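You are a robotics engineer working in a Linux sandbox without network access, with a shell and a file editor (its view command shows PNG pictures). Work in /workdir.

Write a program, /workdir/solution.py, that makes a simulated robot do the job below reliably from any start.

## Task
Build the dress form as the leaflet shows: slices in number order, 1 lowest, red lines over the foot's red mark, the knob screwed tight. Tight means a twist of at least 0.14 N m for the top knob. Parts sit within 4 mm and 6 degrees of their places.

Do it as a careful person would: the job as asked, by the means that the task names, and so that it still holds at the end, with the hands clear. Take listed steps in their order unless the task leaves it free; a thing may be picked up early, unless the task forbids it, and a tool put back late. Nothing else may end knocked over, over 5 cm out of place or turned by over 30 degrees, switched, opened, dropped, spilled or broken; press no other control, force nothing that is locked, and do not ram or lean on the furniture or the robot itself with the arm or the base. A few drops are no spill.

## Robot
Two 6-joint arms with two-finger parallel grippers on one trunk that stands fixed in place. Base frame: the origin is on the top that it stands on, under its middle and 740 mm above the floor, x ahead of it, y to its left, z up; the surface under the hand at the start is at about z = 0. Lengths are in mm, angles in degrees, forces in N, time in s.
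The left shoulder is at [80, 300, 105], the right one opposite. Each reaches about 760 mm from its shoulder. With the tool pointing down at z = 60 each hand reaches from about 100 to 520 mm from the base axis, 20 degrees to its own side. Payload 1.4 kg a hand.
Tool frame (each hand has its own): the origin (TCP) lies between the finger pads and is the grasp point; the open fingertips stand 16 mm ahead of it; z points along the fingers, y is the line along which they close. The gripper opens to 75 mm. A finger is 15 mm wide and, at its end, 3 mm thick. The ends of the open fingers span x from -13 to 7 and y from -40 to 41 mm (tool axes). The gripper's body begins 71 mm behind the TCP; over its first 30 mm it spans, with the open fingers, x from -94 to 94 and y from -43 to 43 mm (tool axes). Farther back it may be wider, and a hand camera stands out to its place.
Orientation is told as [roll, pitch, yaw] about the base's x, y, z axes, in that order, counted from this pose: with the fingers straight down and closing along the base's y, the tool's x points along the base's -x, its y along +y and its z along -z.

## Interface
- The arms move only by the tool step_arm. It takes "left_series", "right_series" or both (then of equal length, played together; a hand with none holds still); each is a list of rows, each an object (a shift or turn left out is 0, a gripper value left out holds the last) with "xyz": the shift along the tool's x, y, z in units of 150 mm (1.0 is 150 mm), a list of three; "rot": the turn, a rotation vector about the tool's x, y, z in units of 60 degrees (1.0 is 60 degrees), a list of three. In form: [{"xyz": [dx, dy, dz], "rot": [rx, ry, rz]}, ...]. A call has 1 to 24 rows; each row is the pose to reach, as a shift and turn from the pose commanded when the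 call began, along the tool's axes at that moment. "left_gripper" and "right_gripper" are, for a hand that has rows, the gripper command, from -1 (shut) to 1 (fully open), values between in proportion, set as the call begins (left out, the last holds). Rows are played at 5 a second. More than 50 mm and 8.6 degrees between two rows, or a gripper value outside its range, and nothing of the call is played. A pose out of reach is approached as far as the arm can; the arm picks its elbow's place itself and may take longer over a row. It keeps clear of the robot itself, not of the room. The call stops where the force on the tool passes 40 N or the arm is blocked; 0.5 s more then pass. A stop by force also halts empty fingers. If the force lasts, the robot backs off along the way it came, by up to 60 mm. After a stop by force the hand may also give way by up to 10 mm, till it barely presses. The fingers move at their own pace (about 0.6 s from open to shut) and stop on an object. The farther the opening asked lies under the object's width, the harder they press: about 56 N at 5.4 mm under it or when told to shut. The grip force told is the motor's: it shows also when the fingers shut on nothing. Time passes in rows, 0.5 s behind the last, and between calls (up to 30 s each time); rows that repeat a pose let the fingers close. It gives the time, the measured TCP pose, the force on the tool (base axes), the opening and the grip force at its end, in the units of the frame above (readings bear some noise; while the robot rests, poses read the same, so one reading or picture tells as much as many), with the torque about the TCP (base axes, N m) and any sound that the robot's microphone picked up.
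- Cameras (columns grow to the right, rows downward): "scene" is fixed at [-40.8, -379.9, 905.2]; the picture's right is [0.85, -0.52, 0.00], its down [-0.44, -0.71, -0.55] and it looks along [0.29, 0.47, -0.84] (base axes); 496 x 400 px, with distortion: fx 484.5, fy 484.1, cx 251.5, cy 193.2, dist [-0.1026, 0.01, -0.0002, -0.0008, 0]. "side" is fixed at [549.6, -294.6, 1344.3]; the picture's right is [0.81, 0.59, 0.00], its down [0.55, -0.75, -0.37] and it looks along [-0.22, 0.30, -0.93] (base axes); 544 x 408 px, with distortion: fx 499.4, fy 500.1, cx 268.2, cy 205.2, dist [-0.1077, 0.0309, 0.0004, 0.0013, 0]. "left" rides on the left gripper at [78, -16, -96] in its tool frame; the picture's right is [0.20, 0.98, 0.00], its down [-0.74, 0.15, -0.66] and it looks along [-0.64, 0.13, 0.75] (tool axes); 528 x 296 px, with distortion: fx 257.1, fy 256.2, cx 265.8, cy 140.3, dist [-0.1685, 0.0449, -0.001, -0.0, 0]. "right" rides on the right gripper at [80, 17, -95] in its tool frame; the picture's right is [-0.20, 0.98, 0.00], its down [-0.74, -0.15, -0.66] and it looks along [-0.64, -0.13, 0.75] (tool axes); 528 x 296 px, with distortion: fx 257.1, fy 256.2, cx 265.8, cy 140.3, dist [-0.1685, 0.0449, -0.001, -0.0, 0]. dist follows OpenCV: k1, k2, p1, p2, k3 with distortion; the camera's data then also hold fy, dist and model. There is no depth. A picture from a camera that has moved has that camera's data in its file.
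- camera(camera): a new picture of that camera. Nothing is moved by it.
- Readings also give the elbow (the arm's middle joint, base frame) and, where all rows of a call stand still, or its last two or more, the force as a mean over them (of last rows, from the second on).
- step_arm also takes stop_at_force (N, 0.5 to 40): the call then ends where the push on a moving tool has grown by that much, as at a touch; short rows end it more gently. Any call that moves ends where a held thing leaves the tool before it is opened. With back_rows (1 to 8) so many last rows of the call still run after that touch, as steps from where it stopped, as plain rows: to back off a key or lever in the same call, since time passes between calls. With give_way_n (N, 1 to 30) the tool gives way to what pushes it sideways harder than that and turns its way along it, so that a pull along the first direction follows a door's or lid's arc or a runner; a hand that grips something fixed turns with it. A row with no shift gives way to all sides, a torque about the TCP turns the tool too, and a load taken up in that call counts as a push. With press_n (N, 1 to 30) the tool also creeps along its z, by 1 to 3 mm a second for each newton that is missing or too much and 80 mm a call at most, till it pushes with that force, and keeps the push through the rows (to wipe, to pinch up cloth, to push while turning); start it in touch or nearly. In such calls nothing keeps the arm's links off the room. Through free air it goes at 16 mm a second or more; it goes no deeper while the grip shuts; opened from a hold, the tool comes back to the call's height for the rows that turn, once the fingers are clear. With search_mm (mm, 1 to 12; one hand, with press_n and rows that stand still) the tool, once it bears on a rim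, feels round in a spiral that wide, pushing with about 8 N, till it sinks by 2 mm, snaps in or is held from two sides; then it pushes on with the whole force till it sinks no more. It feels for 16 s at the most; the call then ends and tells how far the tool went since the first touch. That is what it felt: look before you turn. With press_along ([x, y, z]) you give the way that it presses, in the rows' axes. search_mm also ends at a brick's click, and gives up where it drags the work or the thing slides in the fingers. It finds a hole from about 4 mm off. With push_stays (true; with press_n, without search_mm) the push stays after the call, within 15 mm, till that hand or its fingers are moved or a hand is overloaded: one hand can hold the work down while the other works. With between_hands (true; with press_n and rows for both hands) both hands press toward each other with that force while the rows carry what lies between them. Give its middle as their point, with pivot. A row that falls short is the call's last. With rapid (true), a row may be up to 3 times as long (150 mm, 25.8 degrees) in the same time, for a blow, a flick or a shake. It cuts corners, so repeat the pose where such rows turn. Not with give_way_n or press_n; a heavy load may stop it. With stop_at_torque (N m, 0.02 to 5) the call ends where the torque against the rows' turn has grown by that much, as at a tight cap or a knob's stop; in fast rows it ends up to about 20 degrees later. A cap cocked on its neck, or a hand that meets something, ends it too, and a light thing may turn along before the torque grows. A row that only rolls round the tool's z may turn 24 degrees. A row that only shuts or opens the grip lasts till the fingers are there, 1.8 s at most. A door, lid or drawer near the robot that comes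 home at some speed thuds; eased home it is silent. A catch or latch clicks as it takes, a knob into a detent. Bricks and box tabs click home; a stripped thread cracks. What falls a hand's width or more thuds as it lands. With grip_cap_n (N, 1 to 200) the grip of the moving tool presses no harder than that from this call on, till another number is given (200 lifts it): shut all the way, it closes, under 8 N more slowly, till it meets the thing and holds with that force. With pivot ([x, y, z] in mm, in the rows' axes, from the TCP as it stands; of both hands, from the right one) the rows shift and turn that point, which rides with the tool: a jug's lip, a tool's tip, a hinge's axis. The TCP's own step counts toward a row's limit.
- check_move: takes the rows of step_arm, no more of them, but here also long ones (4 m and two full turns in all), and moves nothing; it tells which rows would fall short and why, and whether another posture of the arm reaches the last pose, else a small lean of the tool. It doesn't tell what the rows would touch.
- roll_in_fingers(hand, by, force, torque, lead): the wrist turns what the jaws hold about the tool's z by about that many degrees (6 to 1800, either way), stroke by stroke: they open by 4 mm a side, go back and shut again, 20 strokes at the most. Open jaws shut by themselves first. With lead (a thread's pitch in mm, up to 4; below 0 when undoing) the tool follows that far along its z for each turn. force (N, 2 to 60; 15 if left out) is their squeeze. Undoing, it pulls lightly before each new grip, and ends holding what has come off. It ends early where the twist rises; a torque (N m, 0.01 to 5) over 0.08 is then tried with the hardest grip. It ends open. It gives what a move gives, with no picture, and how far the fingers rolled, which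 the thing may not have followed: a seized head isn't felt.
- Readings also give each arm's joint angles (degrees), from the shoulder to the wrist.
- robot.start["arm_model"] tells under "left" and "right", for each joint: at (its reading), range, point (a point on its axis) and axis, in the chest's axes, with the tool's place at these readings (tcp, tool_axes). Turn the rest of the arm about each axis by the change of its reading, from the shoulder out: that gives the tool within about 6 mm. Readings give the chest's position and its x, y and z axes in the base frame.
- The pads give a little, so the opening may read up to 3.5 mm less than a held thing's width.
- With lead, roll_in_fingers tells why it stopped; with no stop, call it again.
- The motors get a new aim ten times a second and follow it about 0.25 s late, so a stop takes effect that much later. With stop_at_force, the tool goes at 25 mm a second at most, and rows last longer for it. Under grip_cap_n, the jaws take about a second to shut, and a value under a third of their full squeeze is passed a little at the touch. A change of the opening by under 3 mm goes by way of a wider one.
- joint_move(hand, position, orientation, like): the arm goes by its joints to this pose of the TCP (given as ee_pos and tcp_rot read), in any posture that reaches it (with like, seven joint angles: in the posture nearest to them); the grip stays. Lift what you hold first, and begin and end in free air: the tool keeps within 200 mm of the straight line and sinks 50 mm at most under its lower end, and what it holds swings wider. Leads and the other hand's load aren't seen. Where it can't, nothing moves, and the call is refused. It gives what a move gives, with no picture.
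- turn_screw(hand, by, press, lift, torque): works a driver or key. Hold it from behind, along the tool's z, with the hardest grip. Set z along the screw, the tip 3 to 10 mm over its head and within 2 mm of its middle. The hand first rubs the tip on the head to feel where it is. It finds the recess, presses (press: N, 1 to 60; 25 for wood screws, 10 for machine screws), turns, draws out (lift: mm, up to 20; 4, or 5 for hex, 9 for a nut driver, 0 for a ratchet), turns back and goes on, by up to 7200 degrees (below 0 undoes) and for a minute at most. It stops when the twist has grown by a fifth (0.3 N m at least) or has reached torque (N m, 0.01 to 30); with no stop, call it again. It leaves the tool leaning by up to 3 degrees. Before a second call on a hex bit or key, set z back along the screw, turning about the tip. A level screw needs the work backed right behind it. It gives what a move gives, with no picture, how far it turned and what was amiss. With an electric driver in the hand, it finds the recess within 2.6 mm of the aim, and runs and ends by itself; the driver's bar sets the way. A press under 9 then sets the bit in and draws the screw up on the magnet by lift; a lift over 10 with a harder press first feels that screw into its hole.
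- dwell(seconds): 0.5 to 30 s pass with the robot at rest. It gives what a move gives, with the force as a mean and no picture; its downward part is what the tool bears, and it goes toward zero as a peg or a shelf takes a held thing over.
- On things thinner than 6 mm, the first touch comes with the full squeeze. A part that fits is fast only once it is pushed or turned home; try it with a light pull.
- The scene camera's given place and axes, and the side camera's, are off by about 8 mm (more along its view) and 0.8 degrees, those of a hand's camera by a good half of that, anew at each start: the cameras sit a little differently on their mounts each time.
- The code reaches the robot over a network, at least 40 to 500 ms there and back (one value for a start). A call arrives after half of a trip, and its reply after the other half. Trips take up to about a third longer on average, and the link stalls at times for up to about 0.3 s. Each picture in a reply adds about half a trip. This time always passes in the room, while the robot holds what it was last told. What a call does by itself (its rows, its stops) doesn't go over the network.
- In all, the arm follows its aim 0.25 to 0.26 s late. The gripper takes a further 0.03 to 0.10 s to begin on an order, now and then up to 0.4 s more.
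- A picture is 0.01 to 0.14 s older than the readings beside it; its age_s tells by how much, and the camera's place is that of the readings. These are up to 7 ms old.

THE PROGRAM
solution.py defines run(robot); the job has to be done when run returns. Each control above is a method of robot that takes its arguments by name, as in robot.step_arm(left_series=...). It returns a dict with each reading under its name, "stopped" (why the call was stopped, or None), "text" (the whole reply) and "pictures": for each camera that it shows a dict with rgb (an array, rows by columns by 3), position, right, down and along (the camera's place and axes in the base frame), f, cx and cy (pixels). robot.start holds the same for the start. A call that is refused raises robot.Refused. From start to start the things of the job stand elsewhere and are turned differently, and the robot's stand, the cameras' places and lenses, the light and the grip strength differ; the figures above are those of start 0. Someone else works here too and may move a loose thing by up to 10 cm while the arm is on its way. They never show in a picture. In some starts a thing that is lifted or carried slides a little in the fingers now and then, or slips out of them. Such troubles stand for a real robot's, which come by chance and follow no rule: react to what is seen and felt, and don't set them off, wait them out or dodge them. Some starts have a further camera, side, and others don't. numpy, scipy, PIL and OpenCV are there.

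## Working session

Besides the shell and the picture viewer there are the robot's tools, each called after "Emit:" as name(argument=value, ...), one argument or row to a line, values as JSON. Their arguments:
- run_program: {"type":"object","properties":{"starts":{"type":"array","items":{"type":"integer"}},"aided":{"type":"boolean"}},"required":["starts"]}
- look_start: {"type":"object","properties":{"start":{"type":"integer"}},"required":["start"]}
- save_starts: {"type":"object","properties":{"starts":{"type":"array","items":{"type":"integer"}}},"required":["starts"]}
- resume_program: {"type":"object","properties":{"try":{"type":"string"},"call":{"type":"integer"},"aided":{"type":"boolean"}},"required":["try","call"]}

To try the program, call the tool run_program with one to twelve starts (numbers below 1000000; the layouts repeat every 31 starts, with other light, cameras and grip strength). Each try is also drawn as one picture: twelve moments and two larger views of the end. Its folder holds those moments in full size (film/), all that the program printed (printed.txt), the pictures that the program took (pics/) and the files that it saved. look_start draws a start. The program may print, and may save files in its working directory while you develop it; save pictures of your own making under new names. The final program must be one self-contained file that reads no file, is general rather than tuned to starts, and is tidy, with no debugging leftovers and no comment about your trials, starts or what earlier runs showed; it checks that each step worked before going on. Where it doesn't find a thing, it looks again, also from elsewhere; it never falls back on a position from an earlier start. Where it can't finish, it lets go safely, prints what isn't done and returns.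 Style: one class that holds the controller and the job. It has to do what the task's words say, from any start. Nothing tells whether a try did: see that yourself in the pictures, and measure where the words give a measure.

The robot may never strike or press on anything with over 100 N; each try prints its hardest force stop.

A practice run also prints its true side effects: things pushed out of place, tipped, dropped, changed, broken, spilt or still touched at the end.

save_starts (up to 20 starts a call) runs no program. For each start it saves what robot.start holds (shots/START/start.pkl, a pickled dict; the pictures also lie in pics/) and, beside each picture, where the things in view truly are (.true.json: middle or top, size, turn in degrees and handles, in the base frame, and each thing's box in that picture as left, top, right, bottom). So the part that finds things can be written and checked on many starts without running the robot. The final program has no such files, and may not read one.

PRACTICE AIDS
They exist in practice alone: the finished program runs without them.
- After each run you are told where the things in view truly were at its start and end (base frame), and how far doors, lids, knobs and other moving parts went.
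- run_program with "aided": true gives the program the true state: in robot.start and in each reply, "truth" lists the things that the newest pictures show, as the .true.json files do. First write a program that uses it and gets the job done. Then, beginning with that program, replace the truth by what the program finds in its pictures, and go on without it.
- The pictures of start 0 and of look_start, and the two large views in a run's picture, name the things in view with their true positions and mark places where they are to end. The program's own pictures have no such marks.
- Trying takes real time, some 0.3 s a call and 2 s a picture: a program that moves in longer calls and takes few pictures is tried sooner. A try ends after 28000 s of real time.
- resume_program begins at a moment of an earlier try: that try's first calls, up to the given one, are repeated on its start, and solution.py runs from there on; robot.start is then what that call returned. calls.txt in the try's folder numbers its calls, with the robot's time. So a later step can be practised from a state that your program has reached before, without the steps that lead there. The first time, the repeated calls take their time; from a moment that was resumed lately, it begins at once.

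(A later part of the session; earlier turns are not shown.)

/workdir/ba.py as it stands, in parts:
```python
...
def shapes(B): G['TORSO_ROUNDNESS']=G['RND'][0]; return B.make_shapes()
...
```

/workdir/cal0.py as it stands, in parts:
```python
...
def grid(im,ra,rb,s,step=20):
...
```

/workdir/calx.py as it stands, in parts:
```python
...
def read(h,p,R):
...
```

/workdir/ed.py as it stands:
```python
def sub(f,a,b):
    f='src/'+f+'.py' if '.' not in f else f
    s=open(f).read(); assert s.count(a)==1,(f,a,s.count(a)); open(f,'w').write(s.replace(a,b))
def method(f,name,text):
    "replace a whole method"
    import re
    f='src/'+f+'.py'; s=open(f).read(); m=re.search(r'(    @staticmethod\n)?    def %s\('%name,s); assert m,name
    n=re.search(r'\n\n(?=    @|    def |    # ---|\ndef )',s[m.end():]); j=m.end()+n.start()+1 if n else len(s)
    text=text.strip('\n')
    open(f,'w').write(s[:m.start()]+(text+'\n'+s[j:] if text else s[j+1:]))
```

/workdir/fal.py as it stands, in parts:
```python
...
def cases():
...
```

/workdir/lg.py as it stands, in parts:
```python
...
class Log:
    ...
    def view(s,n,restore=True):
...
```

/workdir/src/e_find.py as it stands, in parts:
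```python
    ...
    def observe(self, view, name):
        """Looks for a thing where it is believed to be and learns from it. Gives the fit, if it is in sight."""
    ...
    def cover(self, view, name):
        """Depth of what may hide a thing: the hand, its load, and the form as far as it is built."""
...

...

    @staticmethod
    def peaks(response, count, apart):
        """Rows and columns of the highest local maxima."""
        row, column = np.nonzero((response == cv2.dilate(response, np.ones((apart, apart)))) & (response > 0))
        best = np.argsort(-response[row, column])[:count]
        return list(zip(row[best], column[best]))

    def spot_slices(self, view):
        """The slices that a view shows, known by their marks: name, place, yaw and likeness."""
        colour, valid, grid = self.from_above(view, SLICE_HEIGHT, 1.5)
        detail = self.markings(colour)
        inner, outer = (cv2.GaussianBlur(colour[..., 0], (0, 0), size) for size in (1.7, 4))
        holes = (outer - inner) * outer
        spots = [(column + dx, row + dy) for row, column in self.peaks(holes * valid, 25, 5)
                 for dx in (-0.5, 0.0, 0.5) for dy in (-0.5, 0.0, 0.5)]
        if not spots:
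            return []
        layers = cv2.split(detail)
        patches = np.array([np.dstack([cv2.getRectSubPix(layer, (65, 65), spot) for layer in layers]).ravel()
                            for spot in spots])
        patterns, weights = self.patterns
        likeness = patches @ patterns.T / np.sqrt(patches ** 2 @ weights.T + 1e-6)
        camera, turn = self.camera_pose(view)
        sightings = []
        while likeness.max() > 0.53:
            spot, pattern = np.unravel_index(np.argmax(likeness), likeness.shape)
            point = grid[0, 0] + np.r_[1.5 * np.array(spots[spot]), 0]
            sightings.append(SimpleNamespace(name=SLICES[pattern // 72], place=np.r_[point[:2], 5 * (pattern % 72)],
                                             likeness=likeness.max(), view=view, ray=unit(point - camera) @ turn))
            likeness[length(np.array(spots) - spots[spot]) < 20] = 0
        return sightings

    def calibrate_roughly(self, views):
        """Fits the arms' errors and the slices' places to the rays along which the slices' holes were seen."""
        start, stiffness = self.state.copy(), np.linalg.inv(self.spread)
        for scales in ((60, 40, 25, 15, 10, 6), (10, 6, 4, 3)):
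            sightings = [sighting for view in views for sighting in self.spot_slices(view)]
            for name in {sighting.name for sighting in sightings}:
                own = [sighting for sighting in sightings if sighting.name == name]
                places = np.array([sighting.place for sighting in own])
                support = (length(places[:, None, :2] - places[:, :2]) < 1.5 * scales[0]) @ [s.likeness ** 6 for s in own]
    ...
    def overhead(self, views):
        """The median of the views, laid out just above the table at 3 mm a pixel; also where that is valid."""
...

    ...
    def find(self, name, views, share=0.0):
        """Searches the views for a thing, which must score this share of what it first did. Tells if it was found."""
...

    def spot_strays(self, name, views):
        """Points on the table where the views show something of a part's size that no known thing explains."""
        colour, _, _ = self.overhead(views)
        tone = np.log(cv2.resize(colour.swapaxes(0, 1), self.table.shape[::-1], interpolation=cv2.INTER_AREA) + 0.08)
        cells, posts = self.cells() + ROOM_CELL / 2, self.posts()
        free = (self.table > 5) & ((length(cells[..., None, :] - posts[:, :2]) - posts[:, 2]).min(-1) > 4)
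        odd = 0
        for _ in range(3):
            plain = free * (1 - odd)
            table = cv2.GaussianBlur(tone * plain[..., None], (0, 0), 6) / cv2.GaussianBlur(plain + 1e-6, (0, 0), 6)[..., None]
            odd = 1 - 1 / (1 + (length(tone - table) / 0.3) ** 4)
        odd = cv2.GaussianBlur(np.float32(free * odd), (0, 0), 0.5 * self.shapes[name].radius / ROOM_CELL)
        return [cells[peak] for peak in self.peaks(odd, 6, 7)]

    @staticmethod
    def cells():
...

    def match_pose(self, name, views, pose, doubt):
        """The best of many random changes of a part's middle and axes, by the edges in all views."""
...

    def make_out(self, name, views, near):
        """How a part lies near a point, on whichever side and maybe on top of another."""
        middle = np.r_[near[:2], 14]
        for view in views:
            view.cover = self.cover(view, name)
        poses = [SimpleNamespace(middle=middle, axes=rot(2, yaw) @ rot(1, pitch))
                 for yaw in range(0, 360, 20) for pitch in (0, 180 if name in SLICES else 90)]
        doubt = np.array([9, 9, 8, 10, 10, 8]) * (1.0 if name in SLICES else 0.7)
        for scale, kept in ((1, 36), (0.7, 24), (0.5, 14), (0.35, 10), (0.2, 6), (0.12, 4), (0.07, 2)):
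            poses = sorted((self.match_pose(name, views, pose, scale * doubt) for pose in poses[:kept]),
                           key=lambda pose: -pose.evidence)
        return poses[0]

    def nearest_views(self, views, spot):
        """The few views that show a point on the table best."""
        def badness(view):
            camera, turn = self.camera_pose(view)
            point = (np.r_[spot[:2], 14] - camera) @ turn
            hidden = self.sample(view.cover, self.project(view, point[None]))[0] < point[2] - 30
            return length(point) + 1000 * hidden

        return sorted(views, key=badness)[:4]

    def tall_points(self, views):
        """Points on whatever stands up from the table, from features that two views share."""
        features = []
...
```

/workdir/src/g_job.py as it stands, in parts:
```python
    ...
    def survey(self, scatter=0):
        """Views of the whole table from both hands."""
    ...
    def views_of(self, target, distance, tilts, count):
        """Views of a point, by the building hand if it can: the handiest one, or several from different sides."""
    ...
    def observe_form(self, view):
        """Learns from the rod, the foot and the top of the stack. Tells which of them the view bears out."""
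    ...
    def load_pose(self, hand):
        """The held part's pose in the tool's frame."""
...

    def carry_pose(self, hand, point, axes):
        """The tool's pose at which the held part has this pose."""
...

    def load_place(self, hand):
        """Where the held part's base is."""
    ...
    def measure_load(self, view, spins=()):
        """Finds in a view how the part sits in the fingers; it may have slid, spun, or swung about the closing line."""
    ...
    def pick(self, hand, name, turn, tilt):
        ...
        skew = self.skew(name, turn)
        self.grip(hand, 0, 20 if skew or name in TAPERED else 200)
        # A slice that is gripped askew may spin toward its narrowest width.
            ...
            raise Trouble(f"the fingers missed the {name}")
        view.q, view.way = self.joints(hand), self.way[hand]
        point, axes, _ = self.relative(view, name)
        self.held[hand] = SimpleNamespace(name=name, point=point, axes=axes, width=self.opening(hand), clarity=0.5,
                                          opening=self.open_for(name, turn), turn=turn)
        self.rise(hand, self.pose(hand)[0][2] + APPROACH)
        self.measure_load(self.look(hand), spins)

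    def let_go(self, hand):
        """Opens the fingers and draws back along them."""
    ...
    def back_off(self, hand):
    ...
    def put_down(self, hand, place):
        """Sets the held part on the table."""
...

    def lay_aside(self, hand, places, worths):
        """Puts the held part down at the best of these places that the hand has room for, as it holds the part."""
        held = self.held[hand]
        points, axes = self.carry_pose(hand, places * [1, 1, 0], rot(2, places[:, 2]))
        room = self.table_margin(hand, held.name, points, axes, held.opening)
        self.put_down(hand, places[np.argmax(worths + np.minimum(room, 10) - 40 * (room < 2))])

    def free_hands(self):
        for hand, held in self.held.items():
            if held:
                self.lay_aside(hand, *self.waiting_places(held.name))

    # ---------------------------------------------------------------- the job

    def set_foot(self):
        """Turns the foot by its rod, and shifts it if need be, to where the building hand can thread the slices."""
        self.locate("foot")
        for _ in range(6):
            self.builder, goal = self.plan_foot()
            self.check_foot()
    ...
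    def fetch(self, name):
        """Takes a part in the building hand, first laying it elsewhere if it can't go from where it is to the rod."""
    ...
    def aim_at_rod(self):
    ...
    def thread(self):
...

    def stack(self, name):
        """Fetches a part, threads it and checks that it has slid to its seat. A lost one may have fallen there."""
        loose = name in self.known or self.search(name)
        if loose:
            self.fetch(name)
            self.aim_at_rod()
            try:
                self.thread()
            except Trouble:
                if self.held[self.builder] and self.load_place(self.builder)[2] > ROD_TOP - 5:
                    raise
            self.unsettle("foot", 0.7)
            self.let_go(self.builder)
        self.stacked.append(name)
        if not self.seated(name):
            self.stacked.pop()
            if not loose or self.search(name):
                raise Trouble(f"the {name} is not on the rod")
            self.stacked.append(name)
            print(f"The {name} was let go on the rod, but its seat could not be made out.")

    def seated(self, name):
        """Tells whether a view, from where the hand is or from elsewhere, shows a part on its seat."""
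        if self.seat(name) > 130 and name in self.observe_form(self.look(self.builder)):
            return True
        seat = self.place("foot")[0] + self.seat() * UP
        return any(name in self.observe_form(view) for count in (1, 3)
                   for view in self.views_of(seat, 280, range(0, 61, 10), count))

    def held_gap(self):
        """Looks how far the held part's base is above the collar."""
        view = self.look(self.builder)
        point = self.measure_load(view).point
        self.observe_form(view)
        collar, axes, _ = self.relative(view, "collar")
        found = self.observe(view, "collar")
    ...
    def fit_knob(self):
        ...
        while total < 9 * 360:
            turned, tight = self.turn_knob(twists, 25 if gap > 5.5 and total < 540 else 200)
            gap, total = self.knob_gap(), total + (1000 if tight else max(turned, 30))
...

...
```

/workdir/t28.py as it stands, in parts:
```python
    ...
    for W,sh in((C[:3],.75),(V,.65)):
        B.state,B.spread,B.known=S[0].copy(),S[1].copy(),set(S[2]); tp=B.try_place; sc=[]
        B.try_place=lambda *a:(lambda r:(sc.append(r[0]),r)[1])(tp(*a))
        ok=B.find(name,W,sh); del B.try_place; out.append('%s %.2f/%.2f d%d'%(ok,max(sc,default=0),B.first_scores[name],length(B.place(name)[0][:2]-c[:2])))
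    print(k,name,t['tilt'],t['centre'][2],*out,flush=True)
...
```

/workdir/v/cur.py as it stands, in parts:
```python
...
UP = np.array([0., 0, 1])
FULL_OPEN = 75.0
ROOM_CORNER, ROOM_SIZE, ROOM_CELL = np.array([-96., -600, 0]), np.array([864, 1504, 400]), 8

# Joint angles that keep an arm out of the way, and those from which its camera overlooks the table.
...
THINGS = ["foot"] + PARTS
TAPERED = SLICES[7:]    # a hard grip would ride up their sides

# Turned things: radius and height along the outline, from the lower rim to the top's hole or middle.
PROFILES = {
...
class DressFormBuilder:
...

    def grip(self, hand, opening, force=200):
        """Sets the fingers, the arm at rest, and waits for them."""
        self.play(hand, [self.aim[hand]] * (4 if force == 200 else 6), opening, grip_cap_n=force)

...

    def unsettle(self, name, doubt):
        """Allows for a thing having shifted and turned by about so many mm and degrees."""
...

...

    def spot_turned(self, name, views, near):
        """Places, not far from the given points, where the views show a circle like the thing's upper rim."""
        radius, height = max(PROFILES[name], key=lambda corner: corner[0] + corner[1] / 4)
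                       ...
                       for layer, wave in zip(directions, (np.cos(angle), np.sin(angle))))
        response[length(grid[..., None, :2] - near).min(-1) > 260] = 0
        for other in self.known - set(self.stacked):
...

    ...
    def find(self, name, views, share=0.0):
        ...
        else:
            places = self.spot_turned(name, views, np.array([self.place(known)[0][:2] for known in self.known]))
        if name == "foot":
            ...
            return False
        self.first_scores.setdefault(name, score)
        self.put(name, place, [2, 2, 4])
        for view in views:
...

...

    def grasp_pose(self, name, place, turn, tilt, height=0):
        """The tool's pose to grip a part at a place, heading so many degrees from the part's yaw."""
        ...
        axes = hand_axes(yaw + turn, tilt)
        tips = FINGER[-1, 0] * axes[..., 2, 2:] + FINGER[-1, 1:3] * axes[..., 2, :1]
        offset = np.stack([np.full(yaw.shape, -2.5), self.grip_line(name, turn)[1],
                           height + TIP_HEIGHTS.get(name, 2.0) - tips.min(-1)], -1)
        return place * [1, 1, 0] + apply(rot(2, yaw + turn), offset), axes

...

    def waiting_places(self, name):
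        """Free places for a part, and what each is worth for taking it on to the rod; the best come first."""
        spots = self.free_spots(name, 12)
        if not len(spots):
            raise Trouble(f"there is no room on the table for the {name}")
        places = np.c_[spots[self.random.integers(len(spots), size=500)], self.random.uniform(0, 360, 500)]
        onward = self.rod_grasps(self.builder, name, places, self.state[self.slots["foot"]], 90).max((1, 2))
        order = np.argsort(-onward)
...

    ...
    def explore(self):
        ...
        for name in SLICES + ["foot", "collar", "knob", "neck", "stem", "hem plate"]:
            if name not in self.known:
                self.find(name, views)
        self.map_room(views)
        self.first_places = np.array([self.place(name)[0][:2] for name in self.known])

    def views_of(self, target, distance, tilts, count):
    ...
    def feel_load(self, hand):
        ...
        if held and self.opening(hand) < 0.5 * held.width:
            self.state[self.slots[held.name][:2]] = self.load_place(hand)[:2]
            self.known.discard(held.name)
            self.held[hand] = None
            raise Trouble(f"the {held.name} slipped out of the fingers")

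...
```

View /workdir/v/a.png

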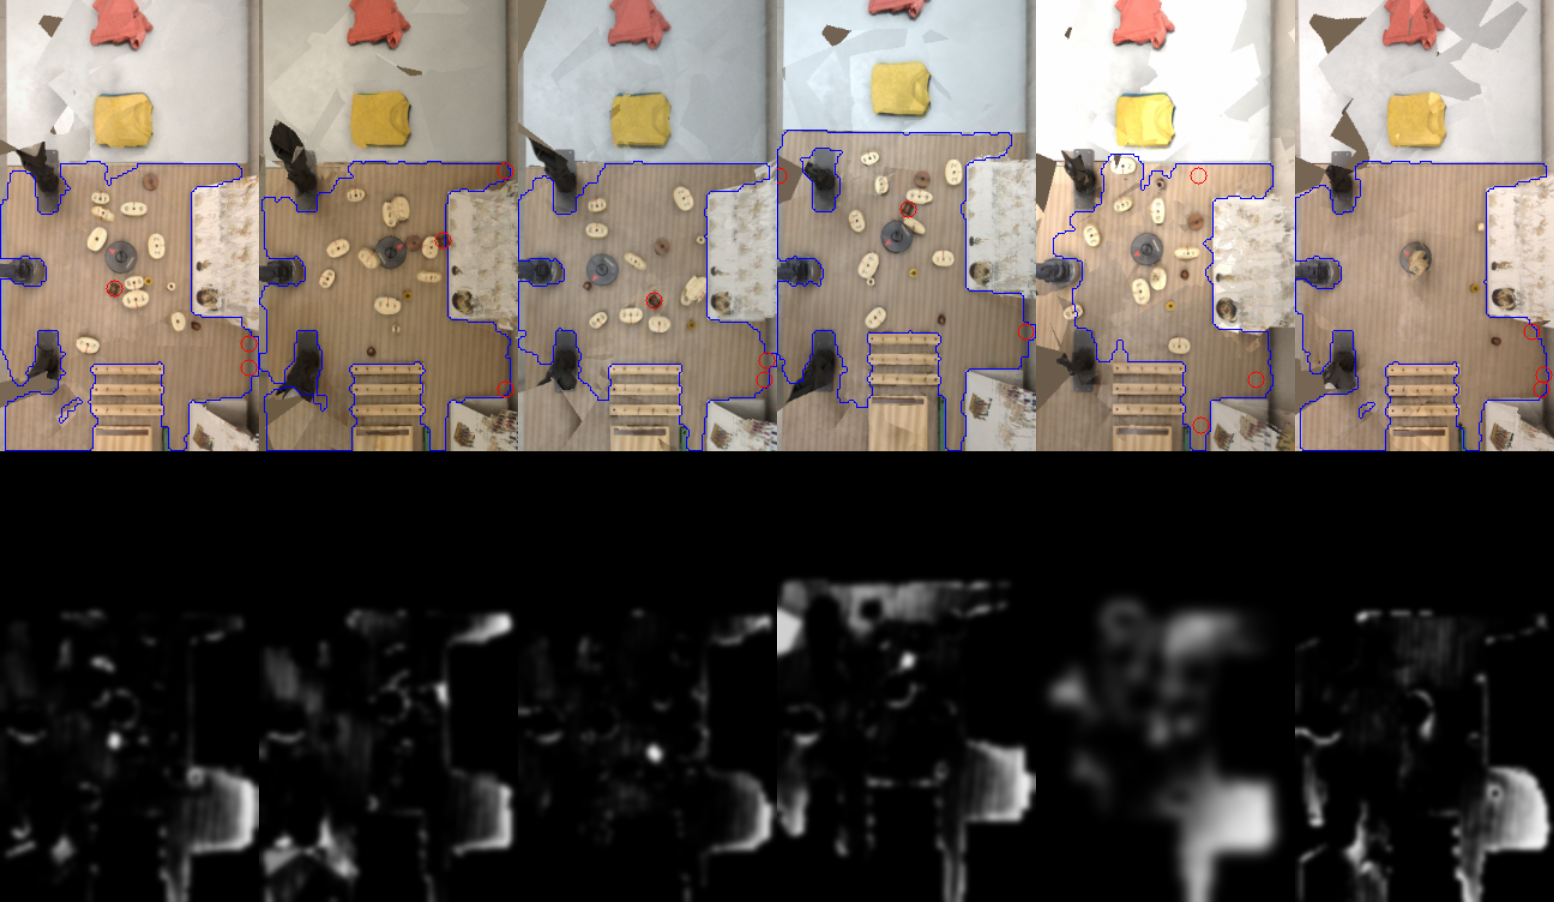

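```bash
cd /workdir; sed -i 's/B.first_scores\[name\]/B.first_scores.get(name,0)/; s/B.state,B.spread,B.known=S\[0\].copy(),S\[1\].copy(),set(S\[2\]);/B.state,B.spread,B.known=S[0].copy(),S[1].copy(),set(S[2]); name in SLICES and B.first_scores.pop(name,0);/' t28.py; python3 t28.py
```

```text
0 stem 90 15.0 False 0.06/0.46 d0 False 0.09/0.46 d0
1 slice 3 180 9.0 False 0.00/0.00 d0 False 0.00/0.00 d0
2 slice 6 180 9.0 False 0.00/0.00 d0 False 0.00/0.00 d0
3 stem 90 15.0 False 0.05/0.52 d0 False 0.11/0.52 d0
4 hem plate 180 5.0 True 0.70/0.56 d1 True 0.49/0.56 d2
5 slice 2 22 19.0 False 0.00/0.00 d0 False 0.20/0.00 d0
6 slice 3 15 16.0 False 0.11/0.00 d0 True 0.41/0.41 d2
7 knob 98 13.0 False 0.36/0.83 d0 True 0.56/0.83 d114
8 stem 90 15.0 False 0.04/0.44 d0 False 0.08/0.44 d0
9 slice 1 0 26.0 False 0.00/0.00 d0 True 0.44/0.44 d4
10 knob 98 13.0 False 0.21/0.83 d0 False 0.51/0.83 d0
11 stem 90 15.0 False 0.11/0.53 d0 False 0.11/0.53 d0
12 slice 9 148 17.0 False 0.00/0.00 d0 False 0.00/0.00 d0
13 collar 180 5.0 True 0.70/0.70 d3 True 0.71/0.70 d2
14 knob 98 13.0 False 0.21/0.82 d0 True 0.60/0.82 d266
15 slice 7 180 9.0 False 0.00/0.00 d0 True 0.28/0.28 d394
16 neck 0 26.0 False 0.34/0.63 d0 False 0.39/0.63 d0
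```

View /workdir/v/a.png

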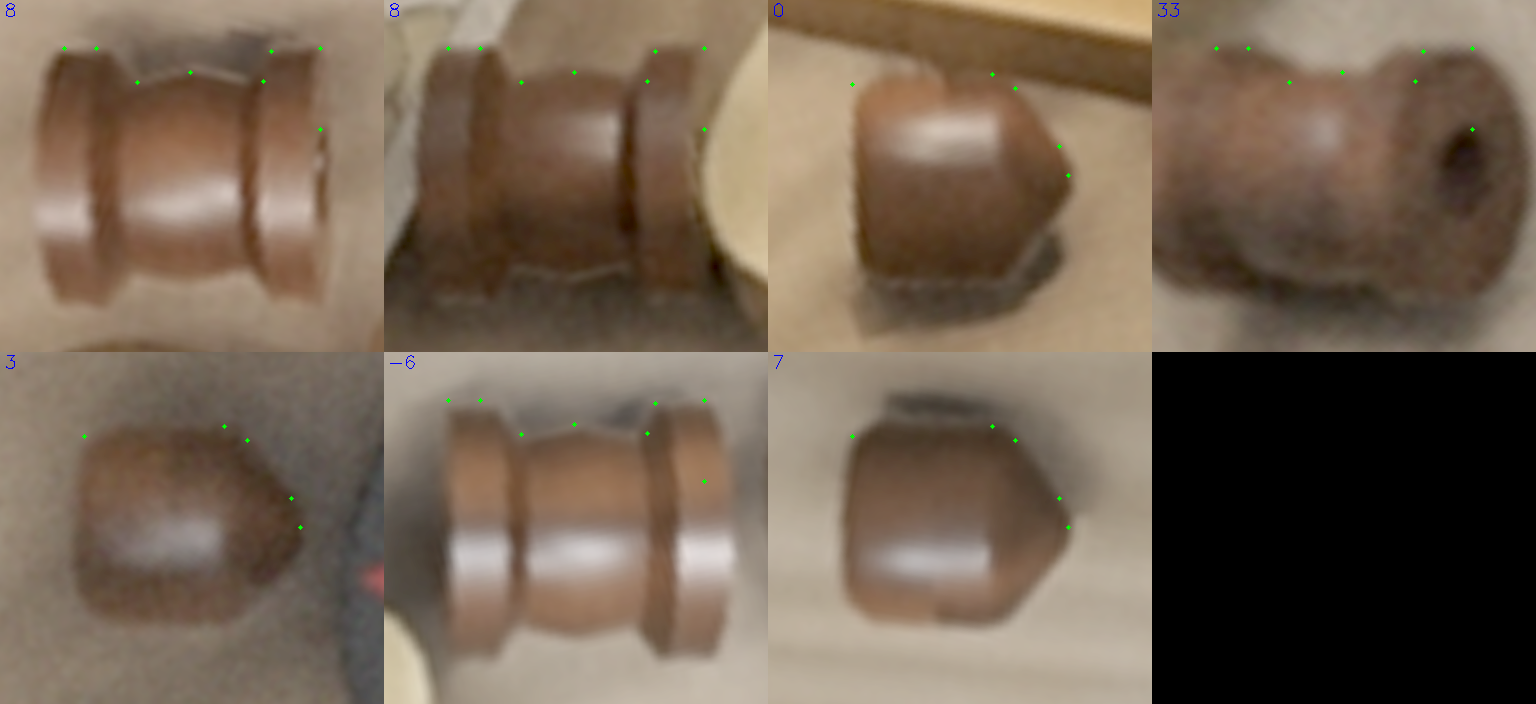

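```bash
cd /workdir; cat > t29.py <<'E'
from lg import *
import collections
S=collections.defaultdict(list); F=collections.defaultdict(list)
new=[(16,0),(16,6),(11.6,8.5),(12.8,16),(11.6,23.5),(16,26),(16,32),(5.8,32)]
for run in sorted(glob.glob('runs/022*'))+sorted(glob.glob('runs/025*')):
    L=Log(run); B=L.B; ns=[n for n in sorted(L.L) if L.L[n]['by']=='survey'][:24]; nx=min(k for k in L.L if k>ns[-1]); e=L.L[nx]
    V=[L.view(n) for n in ns]; B.state,B.spread=e['state'].copy(),e['spread'].copy(); B.known=set(e['known']); out=''
    for name in ['stem','hem plate','knob','neck','collar','slice 1','slice 5','slice 9']:
        sh=B.shapes[name]; r=[]
        for v in V:
            p,A,_=B.relative(v,name)
            if p[2]<0.5*length(p) or length(p)>560: continue
            f=p+sh.faces.mean(1)@A.T; f=f[((sh.normals@A.T)*unit(f)).sum(-1)<-0.5]; px=B.project(v,f)
            if (B.sample(v.hand_depth,px)<1e3).any(): continue
            r.append(np.median(B.sample(v.light,px)[:,1])/np.median(v.light[v.hand_depth>1e3][:,1]))
        S[name].append(np.median(r) if r else np.nan)
        if name in SLICES: F[name].append(B.try_place(name,B.state[B.slots[name]],V)[0])
    a=B.try_place('stem',B.state[B.slots['stem']],V)[0]; old=B.shapes['stem']; circle=rot(2,np.arange(0,360,10))[:,:2,0]
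    B.shapes['stem']=B.mesh(np.array([np.c_[r*circle,np.full(36,z)] for r,z in new])); F['stem old'].append(a); F['stem new'].append(B.try_place('stem',B.state[B.slots['stem']],V)[0])
for n in S: print(n,np.array(S[n]))
for n in F: print(n,np.array(F[n]))
E
python3 t29.py
```

```text
Traceback (most recent call last):
  File "/workdir/t29.py", line 6, in <module>
    L=Log(run); B=L.B; ns=[n for n in sorted(L.L) if L.L[n]['by']=='survey'][:24]; nx=min(k for k in L.L if k>ns[-1]); e=L.L[nx]
                                                                                      ~~~^^^^^^^^^^^^^^^^^^^^^^^^^^^^
ValueError: min() iterable argument is empty
```

```bash
cd /workdir; sed -i "s/; nx=min(k for k in L.L if k>ns\[-1\]); e=L.L\[nx\]/\n    if len(L.L)<26: continue\n    nx=min(k for k in L.L if k>ns[-1]); e=L.L[nx]/" t29.py; python3 t29.py
```

```text
stem [1.08 0.86 0.49 0.55 0.84 0.54 0.39 0.76 0.47 0.66 0.96 0.78 0.48]
hem plate [0.91 0.75 0.64 0.75 0.56 0.69 0.88 0.58 0.79 0.81 0.72 0.67 0.55]
knob [0.49 0.46 0.49 0.48 0.49 0.48 0.49 0.42 0.47 0.51 0.47 0.47 0.45]
neck [1.43 1.36 1.35 1.39 1.45 1.39 1.39 1.41 1.25 1.41 1.38 1.41 1.39]
collar [0.94 0.77 1.01 0.7  1.01 1.34 1.65 0.8  0.94 1.16 0.82 1.14 1.  ]
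slice 1 [1.38 1.41 1.41 1.46 1.49 1.43 1.39 1.52 1.42 1.48 1.43 1.5  1.51]
slice 5 [1.21 1.42 1.38 1.43 1.43 1.37 1.53 1.42 1.4  1.25 1.46 1.34 1.51]
slice 9 [1.28 1.23 1.34 1.27 1.22 1.23 1.18 1.26 1.26 1.23 1.22 1.33 1.27]
slice 1 [0.63 0.57 0.63 0.57 0.53 0.6  0.56 0.67 0.58 0.65 0.6  0.6  0.63]
slice 5 [0.6  0.58 0.54 0.52 0.63 0.56 0.67 0.64 0.58 0.64 0.63 0.59 0.66]
slice 9 [0.34 0.45 0.4  0.29 0.31 0.39 0.44 0.38 0.39 0.38 0.43 0.33 0.39]
stem old [0.43 0.47 0.41 0.45 0.45 0.49 0.41 0.48 0.43 0.53 0.46 0.46 0.52]
stem new [0.43 0.44 0.41 0.43 0.43 0.47 0.4  0.46 0.43 0.49 0.43 0.43 0.5 ]
```

```bash
cd /workdir; python3 - <<'E'
from ed import *
sub('ab_parts','TAPERED = SLICES[7:]    # a hard grip would ride up their sides\n','''TAPERED = SLICES[7:]                                # a hard grip would ride up their sides
REVERSIBLE = ["stem", "hem plate", "neck", "collar"]  # both their ends are alike
''')
method('e_find','try_place','''
    def mistaken(self, name, views, middle):
        """Knob and neck are alike in size; tells whether the views show the other one's shade round a point."""
        shades = []
        for view in views:
            camera, turn = self.camera_pose(view)
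            pixels = self.project(view, (middle - camera) @ turn + 8 * rot(2, np.arange(0, 360, 20))[..., 0])
            if (self.sample(view.hand_depth, pixels) > 1e3).all():
                shades.append(np.median(self.sample(view.light, pixels)) / np.median(view.light[view.hand_depth > 1e3]))
        return bool(shades) and name == ("knob" if np.median(shades) > 0.8 else "neck")

    def try_place(self, name, place, views):
        """How well the views bear out that a thing is at a place; the filter is left as it was."""
        saved = self.state.copy(), self.spread.copy(), dict(self.posture), set(self.known)
        self.put(name, place, [4, 4, 5])
        scores = []
        for view in sorted(views, key=lambda view: length(self.relative(view, name)[0])):
            found = self.observe(view, name)
            if found:
                scores.append(found.score * found.agreement * (1 if found.good else 0.5))
            if len(scores) == 5 or (len(scores) == 3 and max(scores) < 0.15):
                break
        place = self.state[self.slots[name]]
        self.state, self.spread, self.posture, self.known = saved
        return sum(scores) / (len(scores) + 0.3) * (not self.mistaken(name, views, np.r_[place[:2], 14])), place
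''')
method('e_find','spot_strays','''
    def spot_strays(self, name, views):
        """Points on the table where the views show something of a part's size that no known thing explains."""
        colour, valid = (cv2.resize(np.float32(layer).swapaxes(0, 1), self.table.shape[::-1], interpolation=cv2.INTER_AREA)
                         for layer in self.overhead(views)[:2])
        tone, cells, posts = np.log(colour + 0.08), self.cells() + ROOM_CELL / 2, self.posts()
        free = (valid > 0.9) & (self.table > 5) & ((length(cells[..., None, :] - posts[:, :2]) - posts[:, 2]).min(-1) > 4)
        odd = 0
        for _ in range(3):
            plain = np.dstack([free * (1 - odd) + 1e-6] * 3)
            table = cv2.GaussianBlur(tone * plain, (0, 0), 6) / cv2.GaussianBlur(plain, (0, 0), 6)
            odd = 1 - 1 / (1 + (length(tone - table) / 0.3) ** 4)
        odd = cv2.GaussianBlur(np.float32(free * odd), (0, 0), 0.5 * self.shapes[name].radius / ROOM_CELL)
        return [cells[peak] for peak in self.peaks(odd, 6, 7) if odd[peak] > 0.1]
''')
method('e_find','nearest_views','''
    def likely_spots(self, name, views):
        """Where a lost part may be, by these views: first if it stands as it should, then in any way at all."""
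        if self.find(name, views, 0.65):
            yield self.place(name)[0]
        self.known.discard(name)
        sightings = [seen for view in views for seen in self.spot_slices(view)]
        spots = [seen.place[:2] for seen in sorted(sightings, key=lambda seen: -seen.likeness) if seen.name == name][:2]
        spots += [spot for spot in self.spot_strays(name, views) if not any(
            seen.name != name and seen.likeness > 0.62 and length(seen.place[:2] - spot) < 20 for seen in sightings)]
        lies = sorted((self.make_out(name, views, spot) for spot in spots), key=lambda lie: -lie.evidence)
        yield from [lie.middle for lie in lies[:3] if lie.score > 0.3]
''')
method('e_find','make_out','''
    def make_out(self, name, views, near):
        """How a part lies near a point, on whichever side and maybe on top of another: middle, axes and score."""
        def remoteness(view):
            camera, turn = self.camera_pose(view)
            point, view.cover = (middle - camera) @ turn, self.cover(view, name)
            return length(point) + 1000 * (self.sample(view.cover, self.project(view, point[None]))[0] < point[2] - 30)

        middle = np.r_[near[:2], 14]
        views = sorted(views, key=remoteness)[:4]
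        lies = [SimpleNamespace(middle=middle, axes=rot(2, yaw) @ rot(1, pitch))
                for yaw in range(0, 360, 20) for pitch in (0, 180 if name in SLICES else 90)]
        doubt = np.array([9, 9, 8, 10, 10, 8]) * (1.0 if name in SLICES else 0.7)
        for scale, kept in ((1, 36), (0.7, 24), (0.5, 14), (0.35, 10), (0.2, 6), (0.12, 4), (0.07, 2)):
            lies = sorted((self.match_lie(name, views, lie, scale * doubt) for lie in lies[:kept]),
                          key=lambda lie: -lie.evidence)
        best = lies[0]
        if best.middle[2] + (self.corners(name) @ best.axes[2]).min() < -6 or self.mistaken(name, views, best.middle):
            best.score = best.evidence = 0
        return best

    def corners(self, name):
        """The corners of a part's faces, from its middle."""
        return self.shapes[name].faces[:, 0] - self.shapes[name].height / 2 * UP
''')
s=open('src/e_find.py').read(); i=s.index('    def match_pose('); j=s.index('    def make_out(')
s=s[:i]+s[i:j].replace('match_pose','match_lie').replace('views, pose,','views, lie,').replace('pose.','lie.')+s[j:]; open('src/e_find.py','w').write(s)
sub('f_plan','''    @staticmethod
    def skew(''','''    @staticmethod
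    def lean_cost(name, axis_rise):
        """Grows with a part's lean when it is let go, up to where it would no longer topple upright."""
        lean = np.degrees(np.arccos(np.clip(axis_rise, -1, 1)))
        return 25 * np.minimum(lean / (72 if name in SLICES else 38), 1.2) ** 2

    def plan_rescue(self, name, lie):
        """A grip on a fallen part with which it can be turned nearest to upright: hand, pose, opening, part's axes."""
        axis, tilts = lie.axes[:, 2], np.arange(-44, 45, 8)
        bed = lie.axes @ rot(1, 180 * (axis[2] < 0)) if abs(axis[2]) > 0.7 else rot(2, bearing(axis))
        corners = self.corners(name) @ lie.axes.T @ bed
        ups = hand_axes(0, np.linspace(-1, 1, 25) * (80 if name in SLICES else 50))[:, 2]
        plans = []
        for hand, quarter, skew in itertools.product(self.fit_hands(), range(0, 360, 90), (-15, 0, 15)):
            axes = hand_axes(quarter + skew, tilts)
            across = corners @ axes[0, :, 1]
            if np.ptp(across) > FULL_OPEN - 8:
                continue
            heights = corners[:, 2].min() + 2 + 10 * length(bed[2, :2]) + self.tip_depth(axes)
            points = lie.middle + ((across.min() + across.max()) / 2 * axes[..., 1] + np.outer(heights, UP)) @ bed.T
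            axes, opening = bed @ axes, min(np.ptp(across) + 18, FULL_OPEN)
            room = self.table_margin(hand, name, points, axes, opening)
            for ends in [lie.axes] + [lie.axes @ rot(1, 180)] * (name in REVERSIBLE):
                worth = (np.minimum(room, 6) + 3 * np.minimum(room, 0) - abs(skew) / 3 + 4 * self.random.random(len(room))
                         - self.lean_cost(name, (ends[:, 2] @ axes @ ups.T).max(-1)))
                k = np.argmax(worth)
                plans.append((worth[k], room[k], hand, points[k], axes[k], opening, ends))
        _, room, *plan = max(plans, key=lambda plan: plan[0], default=(0, -np.inf))
        if room < -16:
            raise Trouble(f"no hand can get at the fallen {name}")
        return plan

    def plan_release(self, hand):
        """The tool's pose to let a leaning part topple upright, or else to leave it where the hand can tilt freely."""
        held, (offset, turn) = self.held[hand], self.load_pose(hand)
        shape, tilts = self.shapes[held.name], np.arange(-84, 85, 7)
        ups = hand_axes(0, tilts)[:, 2]
        middle = ups @ (offset + shape.height / 2 * turn[:, 2])
        body = np.vstack([BODY_BALLS, CAMERA_BALLS])
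        heights = np.maximum(-middle - (self.corners(held.name) @ turn.T @ ups.T).min(0),
                             (6 + body[:, 3] - ups @ body[:, :3].T).max(-1))
        places = self.free_places(held.name, 300)
        points = places[:, None] * [1, 1, 0] + np.outer(heights, UP)
        axes = hand_axes(places[:, 2:], tilts)
        room = np.minimum(self.table_margin(hand, held.name, points, axes, held.opening), 6)
        posts = self.posts()
        alone = (length(places[:, None, :2] - posts[:, :2]) - posts[:, 2]).min(1) - shape.radius
        spacious = np.minimum(alone, 50) / 6 + np.maximum(room[:, np.abs(tilts) == 35].min(1), -10) / 2
        worth = (room - 50 * (room < 2) + spacious[:, None] - self.lean_cost(held.name, ups @ turn[:, 2])
                 - 4 * (heights + middle) / shape.radius)
        best = np.unravel_index(np.argmax(worth), worth.shape)
        return points[best], axes[best]

    @staticmethod
    def skew(''')
sub('f_plan','''    def grasp_pose(''','''    @staticmethod
    def tip_depth(axes):
        """How far the fingertips reach below the TCP."""
        return -(FINGER[-1, 0] * axes[..., 2, 2:] + FINGER[-1, 1:3] * axes[..., 2, :1]).min(-1)

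    def grasp_pose(''')
sub('f_plan',"        tips = FINGER[-1, 0] * axes[..., 2, 2:] + FINGER[-1, 1:3] * axes[..., 2, :1]\n","")
sub('f_plan',"TIP_HEIGHTS.get(name, 2.0) - tips.min(-1)]","TIP_HEIGHTS.get(name, 2.0) + self.tip_depth(axes)]")
sub('f_plan','''    def waiting_places(self, name):
        """Free places for a part, and what each is worth for taking it on to the rod; the best come first."""
        spots = self.free_spots(name, 12)
        if not len(spots):
            raise Trouble(f"there is no room on the table for the {name}")
        places = np.c_[spots[self.random.integers(len(spots), size=500)], self.random.uniform(0, 360, 500)]
''','''    def free_places(self, name, count):
        """Random free spots for a part, each with a random yaw."""
        spots = self.free_spots(name, 12)
        if not len(spots):
            raise Trouble(f"there is no room on the table for the {name}")
        return np.c_[spots[self.random.integers(len(spots), size=count)], self.random.uniform(0, 360, count)]

    def waiting_places(self, name):
        """Free places for a part, and what each is worth for taking it on to the rod; the best come first."""
        places = self.free_places(name, 500)
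''')
method('g_job','search','''
    def looks_for(self, name):
        """Sets of views in which to search for a thing: round where it last was, then all over the table."""
        views = list(self.views_of(self.place(name)[0], 380, range(-20, 21, 10), 3)) if self.place(name)[0].any() else []
        if views:
            yield views
        yield self.survey(10)

    def search(self, name, rescues=4):
        """Looks for a thing that is not where it was, and stands it up if it has fallen. Tells if it was found."""
        self.known.discard(name)
        if name == "foot":
            return any(self.find(name, views, 0.7) for views in self.looks_for(name))
        for spot in (spot for views in self.looks_for(name) for spot in self.likely_spots(name, views)):
            views = list(self.views_of(spot, 250, range(-20, 31, 10), 4))
            if not views:
                continue
            if self.find(name, views, 0.75):
                return True
            lie = self.make_out(name, views, spot)
            if lie.score > 0.4:
                if not rescues:
                    raise Trouble(f"the {name} won't stand upright")
                self.rescue(name, lie)
                return self.search(name, rescues - 1)
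        return False
''')
sub('g_job','''        view.q, view.way = self.joints(hand), self.way[hand]
        point, axes, _ = self.relative(view, name)
        self.held[hand] = SimpleNamespace(name=name, point=point, axes=axes, width=self.opening(hand), clarity=0.5,
                                          opening=self.open_for(name, turn), turn=turn)
        self.rise(hand, self.pose(hand)[0][2] + APPROACH)
        self.measure_load(self.look(hand), spins)
''','''        self.lift(hand, name, *self.place(name), self.open_for(name, turn), turn, spins)

    def lift(self, hand, name, point, axes, opening, turn=0, spins=()):
        """Lifts a part that was gripped in this pose, and looks how it sits in the fingers."""
        camera, camera_axes = self.camera_pose(SimpleNamespace(hand=hand, q=self.joints(hand), way=self.way[hand]))
        self.held[hand] = SimpleNamespace(name=name, point=(point - camera) @ camera_axes, axes=camera_axes.T @ axes,
                                          width=self.opening(hand), clarity=0.5, opening=opening, turn=turn)
        self.rise(hand, self.pose(hand)[0][2] + APPROACH)
        self.measure_load(self.look(hand), spins)

    def rescue(self, name, lie):
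        """Takes up a fallen part as it lies and puts it down upright, or at least where that is easier to do."""
        hand, point, axes, opening, part_axes = self.plan_rescue(name, lie)
        self.put(name, np.r_[lie.middle[:2], bearing(lie.axes[:, 0])], 5)
        try:
            self.use(hand)
            self.travel(hand, self.joints_for(hand, point - APPROACH * axes[:, 2], axes), opening)
        finally:
            self.known.discard(name)
        self.slide(hand, point, axes, stride=8)
        self.settle(hand, point, axes, within=1.0)
        self.grip(hand, 0, GENTLE_GRIP)
        if self.opening(hand) < 5:
            self.grip(hand, opening)
            return self.back_off(hand)
        self.lift(hand, name, lie.middle - self.shapes[name].height / 2 * part_axes[:, 2], part_axes, opening)
        self.free_hands()
''')
sub('g_job','self.grip(hand, 0, 20 if skew or name in TAPERED else 200)','self.grip(hand, 0, GENTLE_GRIP if skew or name in TAPERED else FULL_GRIP)')
sub('g_job','25 if gap > 5.5 and total < 540 else 200)','25 if gap > 5.5 and total < 540 else FULL_GRIP)')
sub('c_arm','force=200):','force=FULL_GRIP):'); sub('c_arm','force == 200','force == FULL_GRIP')
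sub('a_head','FULL_OPEN = 75.0\n','FULL_OPEN = 75.0\nGENTLE_GRIP, FULL_GRIP = 20, 200                    # caps on the grip force in N\n')
method('g_job','lay_aside','''
    def lay_aside(self, hand, places, worths):
        """Puts the held part down at the best of these places that the hand has room for, as it holds the part."""
        held = self.held[hand]
        points, axes = self.carry_pose(hand, places * [1, 1, 0], rot(2, places[:, 2]))
        room = self.table_margin(hand, held.name, points, axes, held.opening)
        if room.max() < 1:
            return self.tip_out(hand)
        self.put_down(hand, places[np.argmax(worths + np.minimum(room, 10) - 40 * (room < 2))])

    def tip_out(self, hand):
        """Lets go, close over the table, of a part that the hand can't set down flat."""
        name, (point, axes) = self.held[hand].name, self.plan_release(hand)
        self.travel(hand, self.joints_for(hand, point + APPROACH * UP, axes))
        self.slide(hand, point + UP, axes, stride=8)
        self.state[self.slots[name][:2]] = point[:2]
        self.known.discard(name)
        self.let_go(hand)
''')
sub('g_job','''        loose = name in self.known or self.search(name)
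        if loose:
''','''        over_rod = name not in self.known and length(self.place(name)[0] - self.place("foot")[0]) < 30
        if over_rod and self.seated(name):
            return
        if True:
''')
method('g_job','stack','''
    def stack(self, name):
        """Fetches a part, threads it and checks that it has slid to its seat. One lost over the rod may be there."""
        if name not in self.known and length(self.place(name)[0] - self.place("foot")[0]) < 30 and self.seated(name):
            return
        self.fetch(name)
        self.aim_at_rod()
        try:
            self.thread()
        except Trouble:
            if self.held[self.builder] and self.load_place(self.builder)[2] > ROD_TOP - 5:
                raise
        self.unsettle("foot", 0.7)
        self.let_go(self.builder)
        if not self.seated(name):
            self.state[self.slots[name][:2]] = self.place("foot")[0][:2]
            if self.search(name):
                raise Trouble(f"the {name} is not on the rod")
            self.stacked.append(name)
            print(f"The {name} was let go on the rod, but its seat could not be made out.")
''')
method('g_job','seated','''
    def seated(self, name):
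        """Counts a part as stacked if a view, from where the hand is or from elsewhere, shows it on its seat."""
        self.stacked.append(name)
        seat, seen = self.place("foot")[0] + self.seat() * UP, False
        try:
            seen = self.seat(name) > 130 and name in self.observe_form(self.look(self.builder))
            seen = seen or any(name in self.observe_form(view) for count in (1, 3)
                               for view in self.views_of(seat, 280, range(0, 61, 10), count))
        finally:
            if not seen:
                self.stacked.pop()
        return seen
''')
E
grep -n "def search" -A3 src/g_job.py | head; python3 build.py d1.py
```

```text
53:    def search(self, name, rescues=4):
54-        """Looks for a thing that is not where it was, and stands it up if it has fallen. Tells if it was found."""
55-        self.known.discard(name)
56-        if name == "foot":
```

```bash
cd /workdir; python3 - <<'E'
from ed import *
sub('g_job','''            if self.find(name, views, 0.75):
                return True
            lie = self.make_out(name, views, spot)
            if lie.score > 0.4:
                if not rescues:
                    raise Trouble(f"the {name} won't stand upright")
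                self.rescue(name, lie)
                return self.search(name, rescues - 1)
''','''            lie = self.make_out(name, views, spot)
            raised = lie.score > 0.4 and lie.middle[2] > self.shapes[name].height / 2 + 4
            if (rescues or not raised) and self.find(name, views, 0.75):
                return True
            if lie.score > 0.4:
                if rescues > 3:
                    raise Trouble(f"the {name} won't stand upright")
                self.rescue(name, lie)
                return self.search(name, rescues + 1)
''')
sub('g_job','def search(self, name, rescues=4):','def search(self, name, rescues=0):')
sub('e_find','''        self.first_scores.setdefault(name, score)
''','''        if not share:
            self.first_scores[name] = score
''')
sub('e_find','''            places = self.spot_turned(name, views, np.array([self.place(known)[0][:2] for known in self.known]))''','''            places = self.spot_turned(name, views)''')
sub('e_find','''    def spot_turned(self, name, views, near):
        """Places, not far from the given points, where the views show a circle like the thing's upper rim."""''','''    def spot_turned(self, name, views):
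        """Places, not far from the other things, where the views show a circle like the thing's upper rim."""''')
sub('e_find','length(grid[..., None, :2] - near)','length(grid[..., None, :2] - self.first_places)')
sub('g_job','''            if name not in self.known:
                self.find(name, views)
        self.map_room(views)
        self.first_places = np.array([self.place(name)[0][:2] for name in self.known])
''','''            if name not in self.known:
                self.find(name, views)
            self.first_places = np.array([self.place(known)[0][:2] for known in self.known])
        self.map_room(views)
''')
sub('d_see','''    def unsettle(''','''    def lose(self, name, near):
        """Notes that a thing has to be looked for, first round this point."""
        self.state[self.slots[name][:2]] = near[:2]
        self.known.discard(name)

    def unsettle(''')
sub('g_job','''            self.state[self.slots[held.name][:2]] = self.load_place(hand)[:2]
            self.known.discard(held.name)
''','''            self.lose(held.name, self.load_place(hand))
''')
sub('g_job','''        self.state[self.slots[name][:2]] = point[:2]
        self.known.discard(name)
''','''        self.lose(name, point)
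''')
sub('g_job','''        self.let_go(self.builder)
        if not self.seated(name):
            self.state[self.slots[name][:2]] = self.place("foot")[0][:2]
''','''        self.lose(name, self.place("foot")[0])
        self.let_go(self.builder)
        if not self.seated(name):
''')
E
cat > t30.py <<'E'
from fal import *
for k,(L,name,t,close,sur) in enumerate(cases()):
    if name in('hem plate','collar'): continue
    B=L.B; C=[L.view(n) for n in close]; c=np.array(t['centre'],float); B.known-={name}
    lie=B.make_out(name,C,c); t0=time.time()
    try: h,p,a,op,ends=B.plan_rescue(name,lie)
    except Trouble as e: print(k,name,e); continue
    room=B.table_margin(h,name,p,a,op); t1=time.time()
    place,turn=B.camera_mount(h); cam,R=p+a@place,a@turn
    B.held[h]=SimpleNamespace(name=name,point=(lie.middle-B.shapes[name].height/2*ends[:,2]-cam)@R,axes=R.T@ends,opening=op)
    PL,W=B.waiting_places(name); pts,ax=B.carry_pose(h,PL*[1,1,0],rot(2,PL[:,2])); flat=B.table_margin(h,name,pts,ax,op).max(); t2=time.time()
    P,A=B.plan_release(h); off,tu=B.load_pose(h); low=(P+A@(off+B.shapes[name].faces[:,0]@tu.T).T.T[0])[2]; low=((off+B.shapes[name].faces[:,0]@tu.T)@A.T+P)[:,2].min()
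    deg=lambda x:np.degrees(np.arccos(x))
    print(k,name,t['tilt'],'mist',B.mistaken(name,C,c),h,'pick tilt %.0f z %.0f room %.0f op %.0f | flat %.0f | release'%(deg(-a[2,2]),p[2],room,op,flat),P.round(0),'tilt %.0f lean %.0f drop %.0f room %.0f'%(deg(-A[2,2]),deg((A@tu)[2,2]),low,B.table_margin(h,name,P,A,op)),'%.1fs %.1fs'%(t1-t0,time.time()-t2),flush=True)
    B.held[h]=None
E
python3 t30.py
```

```text
0 stem 90 mist False right pick tilt 44 z 16 room 5 op 50 | flat -1 | release [236. -52.  17.] tilt 42 lean 4 drop 0 room 10 0.2s 2.8s
1 slice 3 180 mist False right pick tilt 44 z 17 room 2 op 73 | flat -185 | release [164. -52.  86.] tilt 77 lean 59 drop 51 room 4 0.1s 3.2s
2 slice 6 180 mist False right pick tilt 43 z 18 room 3 op 71 | flat -177 | release [ 348. -244.   86.] tilt 77 lean 59 drop 60 room 6 0.1s 3.1s
3 stem 90 mist False left pick tilt 36 z 17 room -9 op 50 | flat -19 | release [ 92. 124.  21.] tilt 35 lean 20 drop 0 room 9 0.1s 3.2s
5 slice 2 22 mist False left pick tilt 42 z 28 room 7 op 75 | flat 12 | release [244. 156.  21.] tilt 35 lean 1 drop -0 room 9 0.0s 2.5s
6 slice 3 15 mist False right pick tilt 37 z 25 room 2 op 73 | flat 30 | release [ 180. -140.   19.] tilt 28 lean nan drop -0 room 18 0.1s 3.3s
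7 knob 98 mist False right pick tilt 20 z 18 room 2 op 43 | flat -69 | release [ 252. -156.   28.] tilt 49 lean 29 drop 9 room 6 0.2s 2.9s
8 stem 90 mist False right pick tilt 36 z 18 room 17 op 50 | flat -19 | release [ 540. -268.   28.] tilt 49 lean 6 drop 10 room 6 0.2s 2.7s
9 slice 1 0 mist False right pick tilt 29 z 35 room 1 op 75 | flat 45 | release [ 236. -236.   18.] tilt 28 lean 0 drop 0 room 22 0.0s 2.0s
10 knob 98 mist False left pick tilt 12 z 16 room 4 op 43 | flat -103 | release [308. 300.  43.] tilt 56 lean 32 drop 24 room 6 0.3s 3.1s
11 stem 90 mist False left pick tilt 36 z 15 room 9 op 57 | flat -16 | release [292. -44.  22.] tilt 35 lean 24 drop 0 room 4 0.2s 3.1s
12 slice 9 148 mist False left pick tilt 45 z 27 room 0 op 61 | flat -182 | release [300. -60.  86.] tilt 77 lean 59 drop 52 room 4 0.0s 2.7s
14 knob 98 mist False right pick tilt 20 z 17 room 1 op 46 | flat -72 | release [ 92. -84.  58.] tilt 63 lean 23 drop 41 room 6 0.1s 2.8s
15 slice 7 180 mist False right pick tilt 44 z 17 room -4 op 72 | flat -199 | release [ 260. -204.   19.] tilt 42 lean 178 drop -0 room 6 0.1s 3.2s
16 neck 0 mist True right pick tilt 33 z 36 room 2 op 44 | flat 34 | release [ 244. -172.   19.] tilt 35 lean 1 drop 0 room 24 0.2s 3.3s/workdir/t30.py:13: RuntimeWarning: invalid value encountered in arccos
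  deg=lambda x:np.degrees(np.arccos(x))
```

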